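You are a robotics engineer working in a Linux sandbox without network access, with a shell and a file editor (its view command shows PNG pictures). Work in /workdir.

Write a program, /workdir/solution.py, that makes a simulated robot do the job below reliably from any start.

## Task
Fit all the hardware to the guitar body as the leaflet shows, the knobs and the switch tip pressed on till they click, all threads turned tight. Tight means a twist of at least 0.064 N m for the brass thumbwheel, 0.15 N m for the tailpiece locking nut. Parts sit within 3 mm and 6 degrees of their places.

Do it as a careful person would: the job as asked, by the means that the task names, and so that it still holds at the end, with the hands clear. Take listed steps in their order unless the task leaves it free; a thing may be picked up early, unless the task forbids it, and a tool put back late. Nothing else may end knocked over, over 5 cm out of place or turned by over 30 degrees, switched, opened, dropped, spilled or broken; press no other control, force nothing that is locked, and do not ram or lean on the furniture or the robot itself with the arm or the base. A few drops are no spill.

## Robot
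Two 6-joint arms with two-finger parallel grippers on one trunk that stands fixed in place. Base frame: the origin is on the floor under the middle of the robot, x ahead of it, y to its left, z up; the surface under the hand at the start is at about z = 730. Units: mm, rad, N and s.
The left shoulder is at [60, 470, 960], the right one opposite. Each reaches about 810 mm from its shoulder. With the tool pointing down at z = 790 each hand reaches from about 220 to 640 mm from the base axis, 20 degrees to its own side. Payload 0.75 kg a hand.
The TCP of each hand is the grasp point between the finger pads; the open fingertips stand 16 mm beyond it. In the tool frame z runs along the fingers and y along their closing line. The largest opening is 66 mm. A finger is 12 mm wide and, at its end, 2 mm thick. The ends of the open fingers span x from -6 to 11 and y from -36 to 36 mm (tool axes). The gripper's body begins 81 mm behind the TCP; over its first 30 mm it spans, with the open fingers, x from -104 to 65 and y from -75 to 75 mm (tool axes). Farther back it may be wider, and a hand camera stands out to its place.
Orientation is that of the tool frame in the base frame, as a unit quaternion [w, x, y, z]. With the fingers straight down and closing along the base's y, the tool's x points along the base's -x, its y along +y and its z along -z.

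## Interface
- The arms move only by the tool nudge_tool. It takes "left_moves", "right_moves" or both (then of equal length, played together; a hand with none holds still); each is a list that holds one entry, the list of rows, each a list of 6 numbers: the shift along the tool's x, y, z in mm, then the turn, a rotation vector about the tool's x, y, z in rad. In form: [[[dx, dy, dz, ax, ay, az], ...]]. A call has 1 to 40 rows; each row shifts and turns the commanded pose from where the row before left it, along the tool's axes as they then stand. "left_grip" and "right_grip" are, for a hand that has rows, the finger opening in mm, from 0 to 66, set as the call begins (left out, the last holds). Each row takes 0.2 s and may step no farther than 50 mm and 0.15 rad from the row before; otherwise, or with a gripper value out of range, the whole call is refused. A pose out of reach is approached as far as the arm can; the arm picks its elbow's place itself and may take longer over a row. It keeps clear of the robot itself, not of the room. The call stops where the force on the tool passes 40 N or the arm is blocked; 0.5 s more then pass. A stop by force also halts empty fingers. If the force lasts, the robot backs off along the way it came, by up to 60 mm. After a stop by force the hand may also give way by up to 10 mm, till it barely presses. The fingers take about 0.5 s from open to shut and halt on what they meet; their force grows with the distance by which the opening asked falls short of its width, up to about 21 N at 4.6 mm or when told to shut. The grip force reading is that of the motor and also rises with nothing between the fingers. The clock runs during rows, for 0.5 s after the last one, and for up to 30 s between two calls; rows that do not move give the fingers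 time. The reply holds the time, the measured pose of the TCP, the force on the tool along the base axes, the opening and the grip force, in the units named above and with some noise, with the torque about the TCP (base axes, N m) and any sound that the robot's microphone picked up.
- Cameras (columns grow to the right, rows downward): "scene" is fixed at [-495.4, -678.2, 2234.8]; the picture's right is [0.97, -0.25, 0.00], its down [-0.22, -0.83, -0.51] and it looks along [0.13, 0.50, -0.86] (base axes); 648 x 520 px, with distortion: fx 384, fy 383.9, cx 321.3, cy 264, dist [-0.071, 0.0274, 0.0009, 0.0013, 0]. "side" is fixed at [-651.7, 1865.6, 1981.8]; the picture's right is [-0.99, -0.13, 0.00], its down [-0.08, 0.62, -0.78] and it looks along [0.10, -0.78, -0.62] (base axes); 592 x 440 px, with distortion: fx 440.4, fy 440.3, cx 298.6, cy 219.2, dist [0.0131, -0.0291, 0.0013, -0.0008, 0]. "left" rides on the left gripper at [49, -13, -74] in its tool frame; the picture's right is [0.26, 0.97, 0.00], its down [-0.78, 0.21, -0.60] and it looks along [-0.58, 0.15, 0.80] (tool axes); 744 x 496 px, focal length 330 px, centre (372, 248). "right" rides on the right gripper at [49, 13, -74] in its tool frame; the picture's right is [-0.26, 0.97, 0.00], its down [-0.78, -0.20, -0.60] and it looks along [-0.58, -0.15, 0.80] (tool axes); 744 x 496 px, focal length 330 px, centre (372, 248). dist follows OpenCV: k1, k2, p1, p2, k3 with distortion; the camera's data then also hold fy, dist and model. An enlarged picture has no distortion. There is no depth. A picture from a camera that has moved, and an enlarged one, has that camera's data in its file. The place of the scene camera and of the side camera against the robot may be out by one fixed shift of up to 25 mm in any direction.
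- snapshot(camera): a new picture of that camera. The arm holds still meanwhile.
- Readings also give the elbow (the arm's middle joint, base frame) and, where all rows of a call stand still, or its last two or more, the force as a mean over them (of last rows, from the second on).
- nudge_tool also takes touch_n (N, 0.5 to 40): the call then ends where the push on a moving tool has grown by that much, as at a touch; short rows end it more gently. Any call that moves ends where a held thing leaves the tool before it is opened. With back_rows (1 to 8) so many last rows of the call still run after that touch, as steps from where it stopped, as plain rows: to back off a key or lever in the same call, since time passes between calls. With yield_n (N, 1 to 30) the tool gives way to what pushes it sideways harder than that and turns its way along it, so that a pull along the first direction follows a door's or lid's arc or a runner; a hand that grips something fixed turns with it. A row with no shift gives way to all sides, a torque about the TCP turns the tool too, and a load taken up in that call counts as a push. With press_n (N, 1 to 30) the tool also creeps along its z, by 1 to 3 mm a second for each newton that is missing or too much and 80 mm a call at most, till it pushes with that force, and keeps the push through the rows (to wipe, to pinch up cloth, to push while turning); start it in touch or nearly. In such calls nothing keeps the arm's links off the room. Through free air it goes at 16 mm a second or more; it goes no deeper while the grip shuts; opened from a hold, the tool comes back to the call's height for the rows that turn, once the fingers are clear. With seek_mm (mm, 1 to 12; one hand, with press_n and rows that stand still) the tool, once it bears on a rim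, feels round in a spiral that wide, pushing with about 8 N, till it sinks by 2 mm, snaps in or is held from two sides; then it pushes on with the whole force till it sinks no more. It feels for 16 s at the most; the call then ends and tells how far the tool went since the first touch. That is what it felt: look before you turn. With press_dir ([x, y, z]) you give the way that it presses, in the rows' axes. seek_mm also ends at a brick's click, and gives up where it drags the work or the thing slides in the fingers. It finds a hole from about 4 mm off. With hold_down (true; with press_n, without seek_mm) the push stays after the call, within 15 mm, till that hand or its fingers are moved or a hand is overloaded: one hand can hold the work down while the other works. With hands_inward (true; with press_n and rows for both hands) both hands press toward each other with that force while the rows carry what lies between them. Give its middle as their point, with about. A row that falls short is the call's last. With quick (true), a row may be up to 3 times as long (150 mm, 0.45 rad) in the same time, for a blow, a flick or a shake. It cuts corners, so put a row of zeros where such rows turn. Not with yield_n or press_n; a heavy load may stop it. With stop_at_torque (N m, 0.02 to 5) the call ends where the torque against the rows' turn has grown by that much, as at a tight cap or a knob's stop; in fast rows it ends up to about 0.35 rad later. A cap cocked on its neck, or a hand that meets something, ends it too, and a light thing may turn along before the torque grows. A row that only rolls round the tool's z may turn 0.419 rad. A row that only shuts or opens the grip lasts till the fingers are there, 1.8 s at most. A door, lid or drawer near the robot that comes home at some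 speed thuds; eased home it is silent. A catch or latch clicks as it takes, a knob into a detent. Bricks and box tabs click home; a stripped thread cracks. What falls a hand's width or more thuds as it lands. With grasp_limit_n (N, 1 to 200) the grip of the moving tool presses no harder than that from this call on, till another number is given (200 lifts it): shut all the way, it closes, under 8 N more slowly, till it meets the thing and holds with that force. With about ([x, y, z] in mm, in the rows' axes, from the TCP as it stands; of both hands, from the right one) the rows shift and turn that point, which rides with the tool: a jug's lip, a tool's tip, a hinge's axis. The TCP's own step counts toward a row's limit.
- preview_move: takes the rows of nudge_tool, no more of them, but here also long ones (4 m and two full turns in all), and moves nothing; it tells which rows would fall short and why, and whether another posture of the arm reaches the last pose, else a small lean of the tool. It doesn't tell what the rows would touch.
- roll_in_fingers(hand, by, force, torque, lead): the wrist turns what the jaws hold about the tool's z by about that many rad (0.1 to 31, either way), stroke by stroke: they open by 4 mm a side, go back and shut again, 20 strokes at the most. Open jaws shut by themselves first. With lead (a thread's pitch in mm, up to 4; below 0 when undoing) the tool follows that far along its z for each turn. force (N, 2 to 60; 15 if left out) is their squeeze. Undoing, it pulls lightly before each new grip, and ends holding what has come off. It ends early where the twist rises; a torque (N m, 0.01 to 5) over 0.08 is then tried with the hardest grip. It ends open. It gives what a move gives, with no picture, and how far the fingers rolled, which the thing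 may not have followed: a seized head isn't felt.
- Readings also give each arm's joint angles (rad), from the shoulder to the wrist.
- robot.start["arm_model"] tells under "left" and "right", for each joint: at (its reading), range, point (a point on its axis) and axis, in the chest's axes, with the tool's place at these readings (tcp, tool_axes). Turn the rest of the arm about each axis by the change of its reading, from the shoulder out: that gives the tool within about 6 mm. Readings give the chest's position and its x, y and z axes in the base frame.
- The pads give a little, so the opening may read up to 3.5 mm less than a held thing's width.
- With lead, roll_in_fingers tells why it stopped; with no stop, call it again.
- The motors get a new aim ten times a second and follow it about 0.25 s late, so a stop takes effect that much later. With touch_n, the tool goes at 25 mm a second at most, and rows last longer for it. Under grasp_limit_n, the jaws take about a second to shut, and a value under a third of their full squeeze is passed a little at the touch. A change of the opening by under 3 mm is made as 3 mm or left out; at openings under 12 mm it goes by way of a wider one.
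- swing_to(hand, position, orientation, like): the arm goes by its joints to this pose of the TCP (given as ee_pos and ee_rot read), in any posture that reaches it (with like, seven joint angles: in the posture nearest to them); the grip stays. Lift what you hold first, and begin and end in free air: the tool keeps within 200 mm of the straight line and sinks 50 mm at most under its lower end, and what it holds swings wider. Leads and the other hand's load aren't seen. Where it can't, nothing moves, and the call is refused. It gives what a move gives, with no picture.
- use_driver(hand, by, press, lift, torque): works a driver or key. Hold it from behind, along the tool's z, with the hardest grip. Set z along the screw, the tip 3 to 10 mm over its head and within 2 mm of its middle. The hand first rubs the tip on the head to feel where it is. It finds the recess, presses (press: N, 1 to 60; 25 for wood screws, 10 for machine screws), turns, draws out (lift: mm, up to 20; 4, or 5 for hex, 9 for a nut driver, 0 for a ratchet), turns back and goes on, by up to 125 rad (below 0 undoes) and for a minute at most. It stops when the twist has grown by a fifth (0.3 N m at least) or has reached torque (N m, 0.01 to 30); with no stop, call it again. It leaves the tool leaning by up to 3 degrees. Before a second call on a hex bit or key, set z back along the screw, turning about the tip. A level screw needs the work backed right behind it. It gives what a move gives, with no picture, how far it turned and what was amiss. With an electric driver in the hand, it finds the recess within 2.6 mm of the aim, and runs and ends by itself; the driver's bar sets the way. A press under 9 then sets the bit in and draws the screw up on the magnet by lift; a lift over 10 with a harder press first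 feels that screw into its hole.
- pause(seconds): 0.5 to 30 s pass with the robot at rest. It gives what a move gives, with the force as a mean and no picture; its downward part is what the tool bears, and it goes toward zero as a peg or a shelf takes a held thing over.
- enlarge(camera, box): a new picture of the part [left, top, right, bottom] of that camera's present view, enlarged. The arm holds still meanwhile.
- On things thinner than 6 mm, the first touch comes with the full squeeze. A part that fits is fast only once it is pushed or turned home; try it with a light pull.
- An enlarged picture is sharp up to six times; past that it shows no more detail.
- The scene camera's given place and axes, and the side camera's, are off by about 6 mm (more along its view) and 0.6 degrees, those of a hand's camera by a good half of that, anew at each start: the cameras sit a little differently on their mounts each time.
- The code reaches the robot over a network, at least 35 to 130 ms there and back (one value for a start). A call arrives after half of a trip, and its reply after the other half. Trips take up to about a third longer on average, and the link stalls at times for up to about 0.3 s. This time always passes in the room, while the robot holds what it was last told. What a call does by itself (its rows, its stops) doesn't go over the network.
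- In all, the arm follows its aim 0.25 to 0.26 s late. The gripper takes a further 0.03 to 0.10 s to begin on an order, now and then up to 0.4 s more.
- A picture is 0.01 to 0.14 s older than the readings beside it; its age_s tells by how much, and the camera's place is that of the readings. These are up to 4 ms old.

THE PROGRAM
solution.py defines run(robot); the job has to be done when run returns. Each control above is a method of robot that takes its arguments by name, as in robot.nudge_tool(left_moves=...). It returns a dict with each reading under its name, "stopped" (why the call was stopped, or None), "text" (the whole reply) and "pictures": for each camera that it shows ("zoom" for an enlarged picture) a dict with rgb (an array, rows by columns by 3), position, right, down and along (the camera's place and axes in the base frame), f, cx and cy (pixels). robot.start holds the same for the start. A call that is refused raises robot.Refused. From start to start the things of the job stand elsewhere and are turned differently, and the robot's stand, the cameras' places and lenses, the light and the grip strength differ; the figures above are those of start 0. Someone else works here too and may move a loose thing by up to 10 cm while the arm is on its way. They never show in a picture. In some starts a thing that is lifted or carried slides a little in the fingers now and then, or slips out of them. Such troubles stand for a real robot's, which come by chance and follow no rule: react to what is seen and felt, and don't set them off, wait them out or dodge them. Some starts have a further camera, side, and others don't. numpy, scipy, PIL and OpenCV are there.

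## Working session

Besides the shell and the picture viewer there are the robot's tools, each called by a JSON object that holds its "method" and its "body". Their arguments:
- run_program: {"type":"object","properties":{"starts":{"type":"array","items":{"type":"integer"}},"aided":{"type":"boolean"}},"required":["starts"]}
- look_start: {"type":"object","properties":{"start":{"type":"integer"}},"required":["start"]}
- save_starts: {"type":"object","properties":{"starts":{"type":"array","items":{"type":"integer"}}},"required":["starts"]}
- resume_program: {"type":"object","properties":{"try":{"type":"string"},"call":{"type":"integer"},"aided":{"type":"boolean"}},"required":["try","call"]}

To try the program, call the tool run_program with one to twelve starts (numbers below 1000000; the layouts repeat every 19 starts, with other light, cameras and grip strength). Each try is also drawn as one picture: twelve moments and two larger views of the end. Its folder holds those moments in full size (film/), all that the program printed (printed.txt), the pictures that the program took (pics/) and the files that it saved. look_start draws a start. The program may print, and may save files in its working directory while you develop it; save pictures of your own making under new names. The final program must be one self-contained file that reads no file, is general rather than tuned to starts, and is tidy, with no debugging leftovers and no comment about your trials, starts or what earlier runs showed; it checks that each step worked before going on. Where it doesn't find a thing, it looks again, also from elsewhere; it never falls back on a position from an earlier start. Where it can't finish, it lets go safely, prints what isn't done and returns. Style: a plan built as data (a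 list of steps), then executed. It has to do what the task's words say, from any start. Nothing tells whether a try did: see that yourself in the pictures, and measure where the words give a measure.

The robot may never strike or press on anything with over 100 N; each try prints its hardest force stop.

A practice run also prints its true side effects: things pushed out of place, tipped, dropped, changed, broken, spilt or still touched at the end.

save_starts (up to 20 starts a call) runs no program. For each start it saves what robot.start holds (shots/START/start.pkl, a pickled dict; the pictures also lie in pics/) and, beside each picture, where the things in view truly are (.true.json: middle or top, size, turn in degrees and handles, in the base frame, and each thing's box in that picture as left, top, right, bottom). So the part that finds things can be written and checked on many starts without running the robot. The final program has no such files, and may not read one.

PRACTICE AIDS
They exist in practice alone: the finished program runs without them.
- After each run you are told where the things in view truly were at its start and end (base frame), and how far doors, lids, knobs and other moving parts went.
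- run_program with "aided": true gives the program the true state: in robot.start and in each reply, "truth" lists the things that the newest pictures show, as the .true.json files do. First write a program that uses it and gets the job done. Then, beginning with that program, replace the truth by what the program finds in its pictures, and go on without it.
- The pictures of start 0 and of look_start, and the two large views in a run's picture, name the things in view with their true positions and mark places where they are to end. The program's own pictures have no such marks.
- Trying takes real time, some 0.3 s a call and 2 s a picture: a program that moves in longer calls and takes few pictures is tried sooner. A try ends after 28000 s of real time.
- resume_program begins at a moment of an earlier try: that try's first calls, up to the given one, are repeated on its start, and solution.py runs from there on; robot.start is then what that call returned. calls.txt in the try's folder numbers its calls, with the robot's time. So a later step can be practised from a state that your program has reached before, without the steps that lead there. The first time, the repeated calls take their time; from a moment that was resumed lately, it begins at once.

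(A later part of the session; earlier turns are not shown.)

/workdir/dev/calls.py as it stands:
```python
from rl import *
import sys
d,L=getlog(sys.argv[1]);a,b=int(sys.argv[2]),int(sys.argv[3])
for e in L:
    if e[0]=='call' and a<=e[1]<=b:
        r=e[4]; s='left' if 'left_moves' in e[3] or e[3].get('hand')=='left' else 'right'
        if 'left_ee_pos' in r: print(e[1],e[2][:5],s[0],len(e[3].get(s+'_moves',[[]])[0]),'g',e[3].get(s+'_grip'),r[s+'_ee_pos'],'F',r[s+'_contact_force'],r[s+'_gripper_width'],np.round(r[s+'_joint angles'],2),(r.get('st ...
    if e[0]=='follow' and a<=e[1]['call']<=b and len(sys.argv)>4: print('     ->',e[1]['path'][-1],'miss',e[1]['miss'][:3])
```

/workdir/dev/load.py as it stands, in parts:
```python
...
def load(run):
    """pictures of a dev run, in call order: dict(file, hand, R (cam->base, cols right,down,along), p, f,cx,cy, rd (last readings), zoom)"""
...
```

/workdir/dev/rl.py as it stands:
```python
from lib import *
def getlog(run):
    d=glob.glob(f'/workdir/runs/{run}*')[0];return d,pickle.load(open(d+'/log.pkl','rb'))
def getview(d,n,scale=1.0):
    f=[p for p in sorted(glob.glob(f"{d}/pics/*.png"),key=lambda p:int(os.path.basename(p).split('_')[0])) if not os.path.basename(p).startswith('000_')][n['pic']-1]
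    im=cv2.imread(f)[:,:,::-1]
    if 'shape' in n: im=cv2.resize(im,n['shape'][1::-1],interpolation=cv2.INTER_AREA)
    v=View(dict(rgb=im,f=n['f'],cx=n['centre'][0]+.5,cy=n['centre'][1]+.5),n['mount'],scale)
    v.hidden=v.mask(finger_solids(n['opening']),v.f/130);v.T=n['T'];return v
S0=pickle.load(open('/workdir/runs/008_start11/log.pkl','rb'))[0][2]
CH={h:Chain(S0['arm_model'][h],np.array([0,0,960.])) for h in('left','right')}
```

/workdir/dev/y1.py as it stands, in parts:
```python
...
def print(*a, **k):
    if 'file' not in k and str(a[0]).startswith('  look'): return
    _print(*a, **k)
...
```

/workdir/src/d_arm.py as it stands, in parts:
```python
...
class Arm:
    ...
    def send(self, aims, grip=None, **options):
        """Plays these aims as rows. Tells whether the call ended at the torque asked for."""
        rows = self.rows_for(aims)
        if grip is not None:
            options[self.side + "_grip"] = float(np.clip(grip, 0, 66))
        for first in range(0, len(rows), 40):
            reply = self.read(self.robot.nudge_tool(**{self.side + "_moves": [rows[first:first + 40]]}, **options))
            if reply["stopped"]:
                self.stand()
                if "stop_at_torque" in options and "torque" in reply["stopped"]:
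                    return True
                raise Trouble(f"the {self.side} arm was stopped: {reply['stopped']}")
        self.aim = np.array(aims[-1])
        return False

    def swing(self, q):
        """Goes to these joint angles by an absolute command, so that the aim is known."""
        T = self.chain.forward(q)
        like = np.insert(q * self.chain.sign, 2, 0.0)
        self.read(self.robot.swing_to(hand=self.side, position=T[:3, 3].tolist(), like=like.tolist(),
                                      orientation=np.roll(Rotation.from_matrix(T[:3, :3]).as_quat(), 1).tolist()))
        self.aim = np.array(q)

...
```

View /tmp/m.jpg

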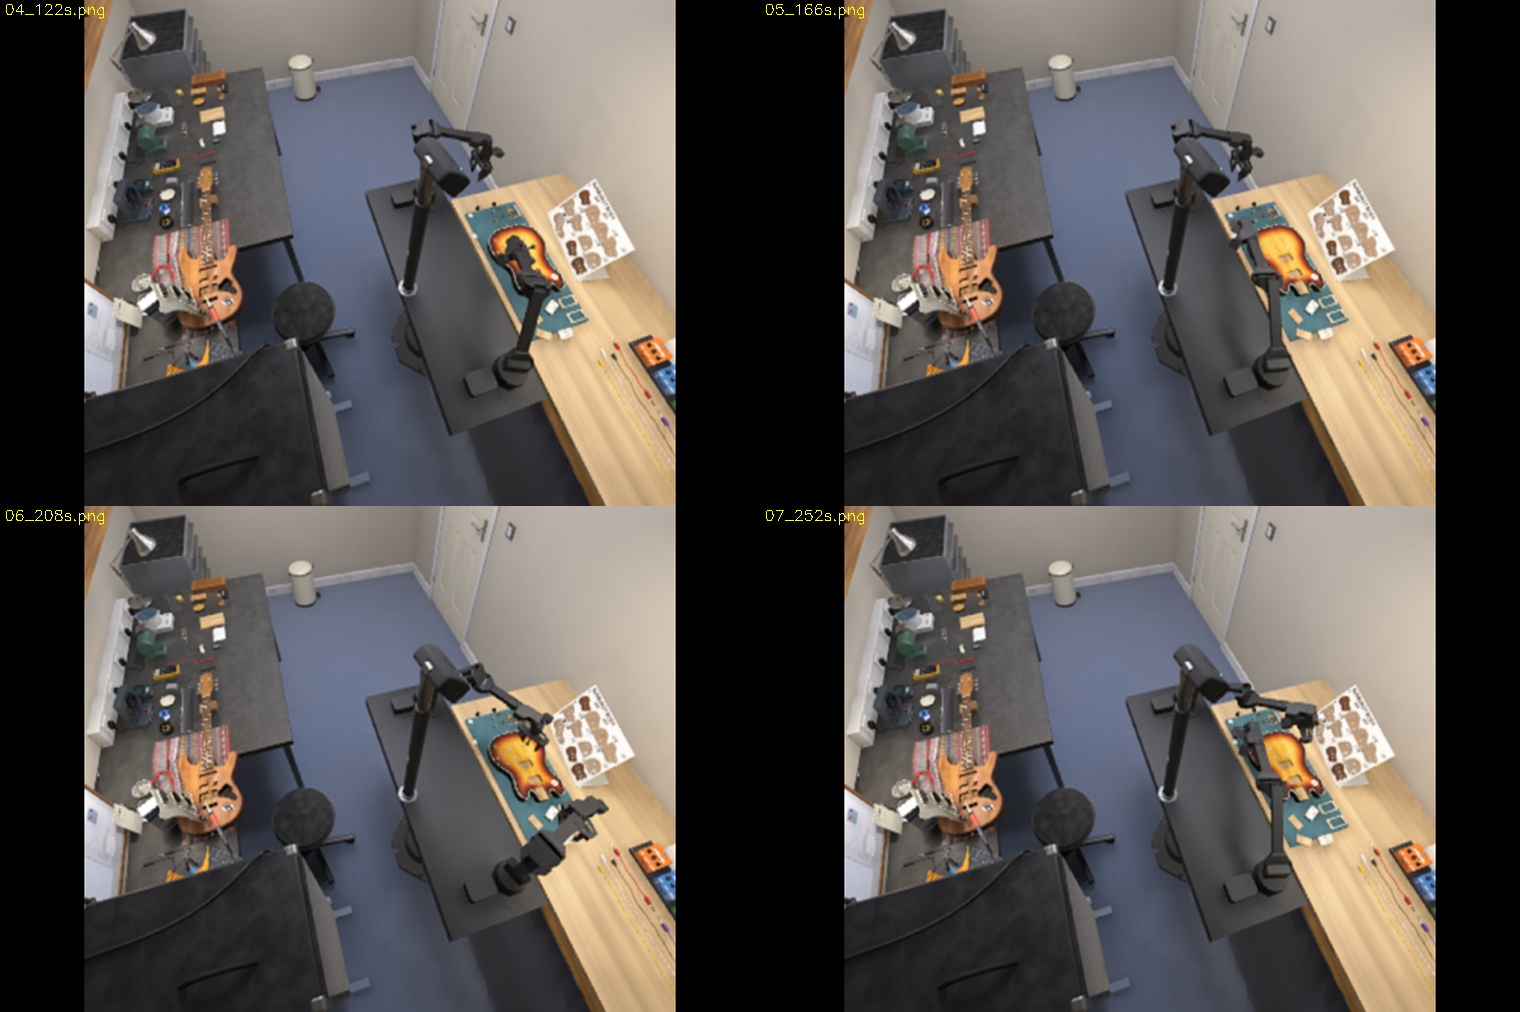

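```bash
cd /workdir/dev; export PYTHONPATH=$PYTHONPATH:.; cat > /tmp/a.py <<'E'
from rl import *
from collections import Counter
import re
C=Counter()
for run in sorted(glob.glob('/workdir/runs/02[1-6]*')):
  if not os.path.exists(run+'/log.pkl'): continue
  L=pickle.load(open(run+'/log.pkl','rb'))
  for e in L:
    if e[0]=='call' and e[2] in('nudge_tool','swing_to'):
        t=[l for l in e[4]['text'].split('\n') if not re.match(r'(left|right)_|chest |t:|(left|right) joints allow',l)]
        if t and '026' in run: print(run[-12:],e[1],t[0][:260], [k for k in e[4] if not re.match('left_|right_|chest',k)])
        for l in t: C[re.sub(r'[-\d.]+','#',l)[:100]]+=1
for k,v in C.most_common(): print(v,k)
E
python3 /tmp/a.py; python3 calls.py 026_start158 82 93 1
```

```text
026_start155 121 heard: snap ['stopped', 'text', 't', "right joints allow a turn about the tool's z of", 'heard']
026_start155 156 heard: snap ['stopped', 'text', 't', "left joints allow a turn about the tool's z of", 'heard']
026_start155 187 heard: snap ['stopped', 'text', 't', "left joints allow a turn about the tool's z of", 'heard']
026_start158 55 right hand out of reach, approached as far as the arm can: row 7 (row 7: the arm would meet the robot's body; short by 4.0 mm and 0.0 rad) ['stopped', 'text', 't', 'right hand out of reach, approached as far as the arm can', "right joints allow a turn about the tool's z of"]
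026_start158 62 left hand out of reach, approached as far as the arm can: row 2 (row 2: the arm would meet the robot's body; short by 11.0 mm and 0.0 rad) ['stopped', 'text', 't', 'left hand out of reach, approached as far as the arm can', "left joints allow a turn about the tool's z of"]
026_start158 85 left hand out of reach, approached as far as the arm can: row 2 (row 2: the arm is stretched; short by 25.0 mm and 0.017 rad) ['stopped', 'text', 't', 'left hand out of reach, approached as far as the arm can', "left joints allow a turn about the tool's z of"]
026_start158 86 left hand out of reach, approached as far as the arm can: row 1 (row 1: the arm is stretched; short by 7.0 mm and 0.052 rad) ['stopped', 'text', 't', 'left hand out of reach, approached as far as the arm can', "left joints allow a turn about the tool's z of"]
026_start158 96 left hand out of reach, approached as far as the arm can: row 9 (row 9: the arm is stretched; short by 4.0 mm and 0.052 rad) ['stopped', 'text', 't', 'left hand out of reach, approached as far as the arm can', "left joints allow a turn about the tool's z of"]
026_start158 97 left hand out of reach, approached as far as the arm can: row 2 (row 2: joint 2 at its end (1 is at the shoulder); short by 46.0 mm and 0.14 rad) ['stopped', 'text', 't', 'left hand out of reach, approached as far as the arm can', "left joints allow a turn about the tool's z of", 'stops so far', 'stopped in row 3 (left hand)']
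026_start158 98 stops so far: 1, the hardest at 40 N ['stopped', 'text', 't', 'stops so far']
026_start158 99 stops so far: 1, the hardest at 40 N ['stopped', 'text', 't', "left joints allow a turn about the tool's z of", 'stops so far']
026_start158 100 stops so far: 1, the hardest at 40 N ['stopped', 'text', 't', "left joints allow a turn about the tool's z of", 'stops so far']
026_start158 101 left hand out of reach, approached as far as the arm can: row 2 (row 2: the arm would meet the robot's body; short by 10.0 mm and 0.0 rad) ['stopped', 'text', 't', 'left hand out of reach, approached as far as the arm can', "left joints allow a turn about the tool's z of", 'stops so far']
026_start158 104 stops so far: 1, the hardest at 40 N ['stopped', 'text', 't', "left joints allow a turn about the tool's z of", 'stops so far']
026_start158 105 stops so far: 1, the hardest at 40 N ['stopped', 'text', 't', "left joints allow a turn about the tool's z of", 'stops so far']
026_start158 106 stops so far: 1, the hardest at 40 N ['stopped', 'text', 't', "left joints allow a turn about the tool's z of", 'stops so far']
026_start158 108 stops so far: 1, the hardest at 40 N ['stopped', 'text', 't', "left joints allow a turn about the tool's z of", 'stops so far']
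026_start158 110 stops so far: 1, the hardest at 40 N ['stopped', 'text', 't', "left joints allow a turn about the tool's z of", 'stops so far']
026_start158 113 stops so far: 1, the hardest at 40 N ['stopped', 'text', 't', "left joints allow a turn about the tool's z of", 'stops so far']
026_start158 114 stops so far: 1, the hardest at 40 N ['stopped', 'text', 't', "left joints allow a turn about the tool's z of", 'stops so far']
026_start158 117 stops so far: 1, the hardest at 40 N ['stopped', 'text', 't', "left joints allow a turn about the tool's z of", 'stops so far']
026_start158 118 stops so far: 1, the hardest at 40 N ['stopped', 'text', 't', "left joints allow a turn about the tool's z of", 'stops so far']
026_start158 121 stops so far: 1, the hardest at 40 N ['stopped', 'text', 't', "left joints allow a turn about the tool's z of", 'stops so far']
026_start158 124 stops so far: 1, the hardest at 40 N ['stopped', 'text', 't', "left joints allow a turn about the tool's z of", 'stops so far']
026_start158 125 stops so far: 1, the hardest at 40 N ['stopped', 'text', 't', "right joints allow a turn about the tool's z of", 'stops so far']
026_start158 126 stops so far: 1, the hardest at 40 N ['stopped', 'text', 't', "right joints allow a turn about the tool's z of", 'stops so far']
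026_start158 127 stops so far: 1, the hardest at 40 N ['stopped', 'text', 't', "right joints allow a turn about the tool's z of", 'stops so far']
026_start158 130 stops so far: 1, the hardest at 40 N ['stopped', 'text', 't', "right joints allow a turn about the tool's z of", 'stops so far']
026_start158 131 stops so far: 1, the hardest at 40 N ['stopped', 'text', 't', "right joints allow a turn about the tool's z of", 'stops so far']
026_start158 132 stops so far: 1, the hardest at 40 N ['stopped', 'text', 't', "right joints allow a turn about the tool's z of", 'stops so far']
026_start158 133 stops so far: 1, the hardest at 40 N ['stopped', 'text', 't', "left joints allow a turn about the tool's z of", 'stops so far']
026_start158 134 left hand out of reach, approached as far as the arm can: row 12 (row 12: the arm would meet the robot's body; short by 4.0 mm and 0.0 rad) ['stopped', 'text', 't', 'left hand out of reach, approached as far as the arm can', "left joints allow a turn about the tool's z of", 'stops so far']
026_start158 137 stops so far: 1, the hardest at 40 N ['stopped', 'text', 't', "left joints allow a turn about the tool's z of", 'stops so far']
026_start158 138 stops so far: 1, the hardest at 40 N ['stopped', 'text', 't', "left joints allow a turn about the tool's z of", 'stops so far']
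026_start158 139 stops so far: 1, the hardest at 40 N ['stopped', 'text', 't', "left joints allow a turn about the tool's z of", 'stops so far']
026_start158 141 stops so far: 1, the hardest at 40 N ['stopped', 'text', 't', "left joints allow a turn about the tool's z of", 'stops so far']
026_start158 143 stops so far: 1, the hardest at 40 N ['stopped', 'text', 't', "left joints allow a turn about the tool's z of", 'stops so far']
026_start158 146 stops so far: 1, the hardest at 40 N ['stopped', 'text', 't', "left joints allow a turn about the tool's z of", 'stops so far']
026_start158 147 stops so far: 1, the hardest at 40 N ['stopped', 'text', 't', "left joints allow a turn about the tool's z of", 'stops so far']
026_start158 150 stops so far: 1, the hardest at 40 N ['stopped', 'text', 't', "left joints allow a turn about the tool's z of", 'stops so far']
026_start158 151 stops so far: 1, the hardest at 40 N ['stopped', 'text', 't', "left joints allow a turn about the tool's z of", 'stops so far']
026_start158 154 stops so far: 1, the hardest at 40 N ['stopped', 'text', 't', "left joints allow a turn about the tool's z of", 'stops so far']
026_start158 157 stops so far: 1, the hardest at 40 N ['stopped', 'text', 't', "left joints allow a turn about the tool's z of", 'stops so far']
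026_start158 158 stops so far: 1, the hardest at 40 N ['stopped', 'text', 't', "right joints allow a turn about the tool's z of", 'stops so far']
026_start158 159 stops so far: 1, the hardest at 40 N ['stopped', 'text', 't', "right joints allow a turn about the tool's z of", 'stops so far']
026_start158 160 stops so far: 1, the hardest at 40 N ['stopped', 'text', 't', "right joints allow a turn about the tool's z of", 'stops so far']
026_start158 163 stops so far: 1, the hardest at 40 N ['stopped', 'text', 't', "right joints allow a turn about the tool's z of", 'stops so far']
026_start158 164 stops so far: 1, the hardest at 40 N ['stopped', 'text', 't', "right joints allow a turn about the tool's z of", 'stops so far']
026_start158 165 stops so far: 1, the hardest at 40 N ['stopped', 'text', 't', "right joints allow a turn about the tool's z of", 'stops so far']
026_start158 166 stops so far: 1, the hardest at 40 N ['stopped', 'text', 't', "left joints allow a turn about the tool's z of", 'stops so far']
026_start158 167 stops so far: 1, the hardest at 40 N ['stopped', 'text', 't', "left joints allow a turn about the tool's z of", 'stops so far']
026_start159 112 stops so far: 1, the hardest at 40 N ['stopped', 'text', 't', "left joints allow a turn about the tool's z of", 'stops so far', 'stopped in row 4 (left hand)']
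026_start159 113 stops so far: 1, the hardest at 40 N ['stopped', 'text', 't', 'stops so far']
026_start159 114 stops so far: 1, the hardest at 40 N ['stopped', 'text', 't', "left joints allow a turn about the tool's z of", 'stops so far']
026_start159 115 stops so far: 1, the hardest at 40 N ['stopped', 'text', 't', "left joints allow a turn about the tool's z of", 'stops so far']
026_start159 116 stops so far: 1, the hardest at 40 N ['stopped', 'text', 't', "left joints allow a turn about the tool's z of", 'stops so far']
026_start159 118 stops so far: 1, the hardest at 40 N ['stopped', 'text', 't', "left joints allow a turn about the tool's z of", 'stops so far']
026_start159 119 stops so far: 1, the hardest at 40 N ['stopped', 'text', 't', "left joints allow a turn about the tool's z of", 'stops so far']
026_start159 120 stops so far: 1, the hardest at 40 N ['stopped', 'text', 't', "right joints allow a turn about the tool's z of", 'stops so far']
026_start159 123 stops so far: 1, the hardest at 40 N ['stopped', 'text', 't', "right joints allow a turn about the tool's z of", 'stops so far']
026_start159 126 stops so far: 1, the hardest at 40 N ['stopped', 'text', 't', "right joints allow a turn about the tool's z of", 'stops so far']
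026_start159 129 stops so far: 1, the hardest at 40 N ['stopped', 'text', 't', "right joints allow a turn about the tool's z of", 'stops so far']
026_start159 132 stops so far: 1, the hardest at 40 N ['stopped', 'text', 't', "right joints allow a turn about the tool's z of", 'stops so far']
026_start159 133 stops so far: 1, the hardest at 40 N ['stopped', 'text', 't', "left joints allow a turn about the tool's z of", 'stops so far']
026_start159 136 stops so far: 1, the hardest at 40 N ['stopped', 'text', 't', "left joints allow a turn about the tool's z of", 'stops so far']
026_start159 139 stops so far: 1, the hardest at 40 N ['stopped', 'text', 't', "left joints allow a turn about the tool's z of", 'stops so far']
026_start159 142 stops so far: 1, the hardest at 40 N ['stopped', 'text', 't', "left joints allow a turn about the tool's z of", 'stops so far']
026_start159 145 stops so far: 1, the hardest at 40 N ['stopped', 'text', 't', "left joints allow a turn about the tool's z of", 'stops so far']
026_start159 146 stops so far: 1, the hardest at 40 N ['stopped', 'text', 't', "right joints allow a turn about the tool's z of", 'stops so far']
026_start159 149 stops so far: 1, the hardest at 40 N ['stopped', 'text', 't', "right joints allow a turn about the tool's z of", 'stops so far']
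026_start159 152 stops so far: 1, the hardest at 40 N ['stopped', 'text', 't', "right joints allow a turn about the tool's z of", 'stops so far']
026_start159 153 stops so far: 1, the hardest at 40 N ['stopped', 'text', 't', "right joints allow a turn about the tool's z of", 'stops so far']
026_start159 154 stops so far: 1, the hardest at 40 N ['stopped', 'text', 't', "right joints allow a turn about the tool's z of", 'stops so far']
026_start159 157 stops so far: 1, the hardest at 40 N ['stopped', 'text', 't', "right joints allow a turn about the tool's z of", 'stops so far']
026_start159 158 stops so far: 1, the hardest at 40 N ['stopped', 'text', 't', "right joints allow a turn about the tool's z of", 'stops so far']
026_start159 159 stops so far: 1, the hardest at 40 N ['stopped', 'text', 't', "right joints allow a turn about the tool's z of", 'stops so far']
026_start159 160 stops so far: 1, the hardest at 40 N ['stopped', 'text', 't', "right joints allow a turn about the tool's z of", 'stops so far']
026_start159 161 stops so far: 1, the hardest at 40 N ['stopped', 'text', 't', "right joints allow a turn about the tool's z of", 'stops so far']
026_start159 162 stops so far: 1, the hardest at 40 N ['stopped', 'text', 't', "right joints allow a turn about the tool's z of", 'stops so far']
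026_start159 164 stops so far: 1, the hardest at 40 N ['stopped', 'text', 't', "right joints allow a turn about the tool's z of", 'stops so far']
026_start159 165 stops so far: 1, the hardest at 40 N ['stopped', 'text', 't', "right joints allow a turn about the tool's z of", 'stops so far']
026_start159 166 stops so far: 1, the hardest at 40 N ['stopped', 'text', 't', "right joints allow a turn about the tool's z of", 'stops so far']
026_start159 167 stops so far: 1, the hardest at 40 N ['stopped', 'text', 't', "right joints allow a turn about the tool's z of", 'stops so far']
026_start159 170 stops so far: 1, the hardest at 40 N ['stopped', 'text', 't', "right joints allow a turn about the tool's z of", 'stops so far']
026_start159 171 stops so far: 1, the hardest at 40 N ['stopped', 'text', 't', "right joints allow a turn about the tool's z of", 'stops so far']
026_start159 172 stops so far: 1, the hardest at 40 N ['stopped', 'text', 't', "right joints allow a turn about the tool's z of", 'stops so far']
026_start159 173 stops so far: 1, the hardest at 40 N ['stopped', 'text', 't', "right joints allow a turn about the tool's z of", 'stops so far']
026_start159 174 stops so far: 1, the hardest at 40 N ['stopped', 'text', 't', "right joints allow a turn about the tool's z of", 'stops so far']
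026_start159 175 stops so far: 1, the hardest at 40 N ['stopped', 'text', 't', "right joints allow a turn about the tool's z of", 'stops so far']
026_start159 176 stops so far: 1, the hardest at 40 N ['stopped', 'text', 't', "right joints allow a turn about the tool's z of", 'stops so far']
026_start159 177 stops so far: 1, the hardest at 40 N ['stopped', 'text', 't', "right joints allow a turn about the tool's z of", 'stops so far']
026_start159 178 stops so far: 1, the hardest at 40 N ['stopped', 'text', 't', "right joints allow a turn about the tool's z of", 'stops so far']
026_start159 181 stops so far: 1, the hardest at 40 N ['stopped', 'text', 't', "right joints allow a turn about the tool's z of", 'stops so far']
026_start159 182 stops so far: 1, the hardest at 40 N ['stopped', 'text', 't', "right joints allow a turn about the tool's z of", 'stops so far']
026_start159 183 stops so far: 1, the hardest at 40 N ['stopped', 'text', 't', "right joints allow a turn about the tool's z of", 'stops so far']
026_start159 184 stops so far: 1, the hardest at 40 N ['stopped', 'text', 't', "right joints allow a turn about the tool's z of", 'stops so far']
026_start159 185 stops so far: 1, the hardest at 40 N ['stopped', 'text', 't', "right joints allow a turn about the tool's z of", 'stops so far']
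026_start159 186 stops so far: 1, the hardest at 40 N ['stopped', 'text', 't', "right joints allow a turn about the tool's z of", 'stops so far']
026_start159 188 stops so far: 1, the hardest at 40 N ['stopped', 'text', 't', "right joints allow a turn about the tool's z of", 'stops so far']
026_start159 189 stops so far: 1, the hardest at 40 N ['stopped', 'text', 't', "right joints allow a turn about the tool's z of", 'stops so far']
026_start159 190 stops so far: 1, the hardest at 40 N ['stopped', 'text', 't', "right joints allow a turn about the tool's z of", 'stops so far']
026_start159 193 stops so far: 1, the hardest at 40 N ['stopped', 'text', 't', "right joints allow a turn about the tool's z of", 'stops so far']
026_start159 194 stops so far: 1, the hardest at 40 N ['stopped', 'text', 't', "right joints allow a turn about the tool's z of", 'stops so far']
026_start159 195 stops so far: 1, the hardest at 40 N ['stopped', 'text', 't', "right joints allow a turn about the tool's z of", 'stops so far']
026_start159 196 stops so far: 1, the hardest at 40 N ['stopped', 'text', 't', "right joints allow a turn about the tool's z of", 'stops so far']
026_start159 197 stops so far: 1, the hardest at 40 N ['stopped', 'text', 't', "right joints allow a turn about the tool's z of", 'stops so far']
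026_start159 198 stops so far: 1, the hardest at 40 N ['stopped', 'text', 't', "right joints allow a turn about the tool's z of", 'stops so far']
026_start159 201 stops so far: 1, the hardest at 40 N ['stopped', 'text', 't', "right joints allow a turn about the tool's z of", 'stops so far']
026_start159 202 stops so far: 1, the hardest at 40 N ['stopped', 'text', 't', "right joints allow a turn about the tool's z of", 'stops so far']
026_start159 203 stops so far: 1, the hardest at 40 N ['stopped', 'text', 't', "right joints allow a turn about the tool's z of", 'stops so far']
026_start159 204 stops so far: 1, the hardest at 40 N ['stopped', 'text', 't', "right joints allow a turn about the tool's z of", 'stops so far']
026_start159 205 stops so far: 1, the hardest at 40 N ['stopped', 'text', 't', "right joints allow a turn about the tool's z of", 'stops so far']
026_start159 206 stops so far: 1, the hardest at 40 N ['stopped', 'text', 't', "right joints allow a turn about the tool's z of", 'stops so far']
026_start159 208 stops so far: 1, the hardest at 40 N ['stopped', 'text', 't', "right joints allow a turn about the tool's z of", 'stops so far']
026_start159 209 stops so far: 1, the hardest at 40 N ['stopped', 'text', 't', "right joints allow a turn about the tool's z of", 'stops so far']
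026_start159 210 stops so far: 1, the hardest at 40 N ['stopped', 'text', 't', "right joints allow a turn about the tool's z of", 'stops so far']
026_start159 211 stops so far: 1, the hardest at 40 N ['stopped', 'text', 't', "right joints allow a turn about the tool's z of", 'stops so far']
026_start159 212 stops so far: 1, the hardest at 40 N ['stopped', 'text', 't', "right joints allow a turn about the tool's z of", 'stops so far']
026_start159 213 stops so far: 1, the hardest at 40 N ['stopped', 'text', 't', "right joints allow a turn about the tool's z of", 'stops so far']
026_start159 214 stops so far: 1, the hardest at 40 N ['stopped', 'text', 't', "right joints allow a turn about the tool's z of", 'stops so far']
026_start159 215 stops so far: 1, the hardest at 40 N ['stopped', 'text', 't', "right joints allow a turn about the tool's z of", 'stops so far']
026_start159 216 stops so far: 1, the hardest at 40 N ['stopped', 'text', 't', "right joints allow a turn about the tool's z of", 'stops so far']
026_start159 217 stops so far: 1, the hardest at 40 N ['stopped', 'text', 't', "right joints allow a turn about the tool's z of", 'stops so far']
026_start159 219 stops so far: 1, the hardest at 40 N ['stopped', 'text', 't', "right joints allow a turn about the tool's z of", 'stops so far']
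026_start159 220 stops so far: 1, the hardest at 40 N ['stopped', 'text', 't', "right joints allow a turn about the tool's z of", 'stops so far']
026_start159 221 stops so far: 1, the hardest at 40 N ['stopped', 'text', 't', "right joints allow a turn about the tool's z of", 'stops so far']
026_start159 222 stops so far: 1, the hardest at 40 N ['stopped', 'text', 't', "right joints allow a turn about the tool's z of", 'stops so far']
026_start159 223 stops so far: 1, the hardest at 40 N ['stopped', 'text', 't', "right joints allow a turn about the tool's z of", 'stops so far']
026_start159 224 stops so far: 1, the hardest at 40 N ['stopped', 'text', 't', "right joints allow a turn about the tool's z of", 'stops so far']
026_start159 225 stops so far: 1, the hardest at 40 N ['stopped', 'text', 't', "right joints allow a turn about the tool's z of", 'stops so far']
026_start159 226 stops so far: 1, the hardest at 40 N ['stopped', 'text', 't', "right joints allow a turn about the tool's z of", 'stops so far']
026_start159 228 stops so far: 1, the hardest at 40 N ['stopped', 'text', 't', "right joints allow a turn about the tool's z of", 'stops so far']
026_start159 229 stops so far: 1, the hardest at 40 N ['stopped', 'text', 't', "right joints allow a turn about the tool's z of", 'stops so far']
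026_start159 230 stops so far: 1, the hardest at 40 N ['stopped', 'text', 't', "right joints allow a turn about the tool's z of", 'stops so far']
026_start159 231 stops so far: 1, the hardest at 40 N ['stopped', 'text', 't', "right joints allow a turn about the tool's z of", 'stops so far']
026_start159 232 stops so far: 1, the hardest at 40 N ['stopped', 'text', 't', "right joints allow a turn about the tool's z of", 'stops so far']
026_start159 233 stops so far: 1, the hardest at 40 N ['stopped', 'text', 't', "right joints allow a turn about the tool's z of", 'stops so far']
026_start159 234 stops so far: 1, the hardest at 40 N ['stopped', 'text', 't', "right joints allow a turn about the tool's z of", 'stops so far']
026_start159 237 stops so far: 1, the hardest at 40 N ['stopped', 'text', 't', "right joints allow a turn about the tool's z of", 'stops so far']
026_start159 238 stops so far: 1, the hardest at 40 N ['stopped', 'text', 't', "right joints allow a turn about the tool's z of", 'stops so far']
026_start159 239 stops so far: 1, the hardest at 40 N ['stopped', 'text', 't', "right joints allow a turn about the tool's z of", 'stops so far']
026_start159 241 stops so far: 1, the hardest at 40 N ['stopped', 'text', 't', "right joints allow a turn about the tool's z of", 'stops so far']
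026_start159 242 stops so far: 1, the hardest at 40 N ['stopped', 'text', 't', "right joints allow a turn about the tool's z of", 'stops so far']
026_start159 243 stops so far: 1, the hardest at 40 N ['stopped', 'text', 't', "right joints allow a turn about the tool's z of", 'stops so far']
026_start159 244 stops so far: 1, the hardest at 40 N ['stopped', 'text', 't', "right joints allow a turn about the tool's z of", 'stops so far']
026_start159 245 heard: snap ['stopped', 'text', 't', "right joints allow a turn about the tool's z of", 'heard', 'stops so far']
026_start159 246 stops so far: 1, the hardest at 40 N ['stopped', 'text', 't', "right joints allow a turn about the tool's z of", 'stops so far']
026_start159 247 stops so far: 1, the hardest at 40 N ['stopped', 'text', 't', "right joints allow a turn about the tool's z of", 'stops so far']
026_start159 248 stops so far: 1, the hardest at 40 N ['stopped', 'text', 't', "right joints allow a turn about the tool's z of", 'stops so far']
026_start159 251 stops so far: 1, the hardest at 40 N ['stopped', 'text', 't', "right joints allow a turn about the tool's z of", 'stops so far']
026_start159 252 stops so far: 1, the hardest at 40 N ['stopped', 'text', 't', "right joints allow a turn about the tool's z of", 'stops so far']
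026_start159 255 stops so far: 1, the hardest at 40 N ['stopped', 'text', 't', "right joints allow a turn about the tool's z of", 'stops so far']
026_start159 256 stops so far: 1, the hardest at 40 N ['stopped', 'text', 't', "right joints allow a turn about the tool's z of", 'stops so far']
654 stops so far: #, the hardest at # N
9 stopped in row # (left hand): the force on the tool passed its limit at # N (the readings are from a
5 left hand out of reach, approached as far as the arm can: row # (row #: the arm would meet the robot
5 stopped in row # (left hand): the held thing left the tool; the commanded pose is now the measured o
4 heard: snap
3 stopped in row # (left hand): the torque grew by the amount asked; the commanded pose is now the mea
3 left hand out of reach, approached as far as the arm can: row # (row #: the arm is stretched; short 
1 right hand out of reach, approached as far as the arm can: row # (row #: the arm would meet the robo
1 left hand out of reach, approached as far as the arm can: row # (row #: joint # at its end (# is at 
82 nudge l 39 g 66.0 [486.4, 32.7, 920.5] F [-13.9, 16.5, -3.3] 66.0 [ 0.87  0.96  0.    0.51 -0.23  1.52 -2.7 ] 
     -> [-0.87  0.93  0.72  0.23  1.33  2.66] miss [ -0.54   1.46 -46.77]
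85 nudge l 40 g None [485.4, 33.3, 950.6] F [-5.0, 4.6, 0.0] 66.0 [ 0.87  1.04  0.    0.24 -0.23  1.69 -2.74] 
86 nudge l 5 g None [486.8, 33.0, 952.4] F [-1.3, 0.4, 0.6] 66.0 [ 0.87  1.05  0.    0.23 -0.23  1.69 -2.74] 
     -> [-0.28 -0.34  2.12 -0.    1.36 -0.28] miss [-189.39  364.29   47.15]
87 nudge r 40 g 66.0 [310.9, 102.6, 876.5] F [-8.0, -17.6, -0.8] 66.0 [ 1.18  0.9   0.    0.78 -0.06  1.18 -2.41] 
88 nudge r 7 g 66.0 [265.0, 143.9, 846.1] F [-6.7, -21.7, -0.6] 66.0 [ 1.26  1.02  0.    0.65 -0.06  1.16 -2.68] 
     -> [ 1.27  1.02  0.67 -0.06  1.13 -2.68] miss [-0.7  -0.31 -6.79]
89 nudge r 10 g None [266.2, 142.9, 784.3] F [2.0, 3.7, 3.1] 66.0 [ 1.26  1.09  0.    0.72 -0.07  1.02 -2.66] 
     -> [ 1.27  1.1   0.73 -0.07  1.   -2.66] miss [-1.32 -0.13 -6.67]
92 nudge r 7 g None [264.6, 145.9, 845.4] F [-2.3, -2.7, -4.3] 66.0 [ 1.26  1.04  0.    0.62 -0.06  1.17 -2.68] 
     -> [ 1.26  1.03  0.66 -0.06  1.14 -2.68] miss [ 0.79 -1.89 -6.55]
93 nudge r 40 g None [335.5, -361.8, 1014.0] F [7.7, 4.7, 1.7] 66.0 [ 0.38 -0.22  0.    1.96 -0.    1.36  0.01] 
```

```bash
cd /workdir; ls; wc -l src/*.py dev/*.py
```

```text
__pycache__
dev
old
pics
runs
shots
solution.py
src
start0
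   105 src/a_geometry.py
   195 src/b_edges.py
   179 src/c_shapes.py
   295 src/d_arm.py
    93 src/e_bench.py
    76 src/f_sight.py
   123 src/g_travel.py
   240 src/h_find.py
   172 src/i_grasp.py
   159 src/j_handle.py
   316 src/k_job.py
    29 dev/ba0.py
    40 dev/ba1.py
    46 dev/ba2.py
    32 dev/base0.py
    34 dev/boot.py
     8 dev/c2.py
     9 dev/c3.py
    12 dev/c4.py
     8 dev/calls.py
    16 dev/cm.py
    29 dev/crops.py
    18 dev/det.py
    61 dev/devlog.py
    26 dev/dyn.py
    27 dev/finger.py
    51 dev/finger2.py
     7 dev/fl.py
    56 dev/gm2.py
   104 dev/gmodel.py
    25 dev/ke.py
    24 dev/kin0.py
    20 dev/lib.py
    24 dev/load.py
    13 dev/m.py
   108 dev/mech.py
    14 dev/mont.py
    46 dev/pdims.py
    45 dev/pl.py
    18 dev/plot.py
    11 dev/rl.py
    21 dev/sid.py
    22 dev/sid2.py
    12 dev/truth.py
    51 dev/x1.py
    20 dev/x2.py
    16 dev/x3.py
    13 dev/x4.py
    28 dev/x5.py
    14 dev/x6.py
    16 dev/x7.py
    90 dev/y1.py
  3217 total
```

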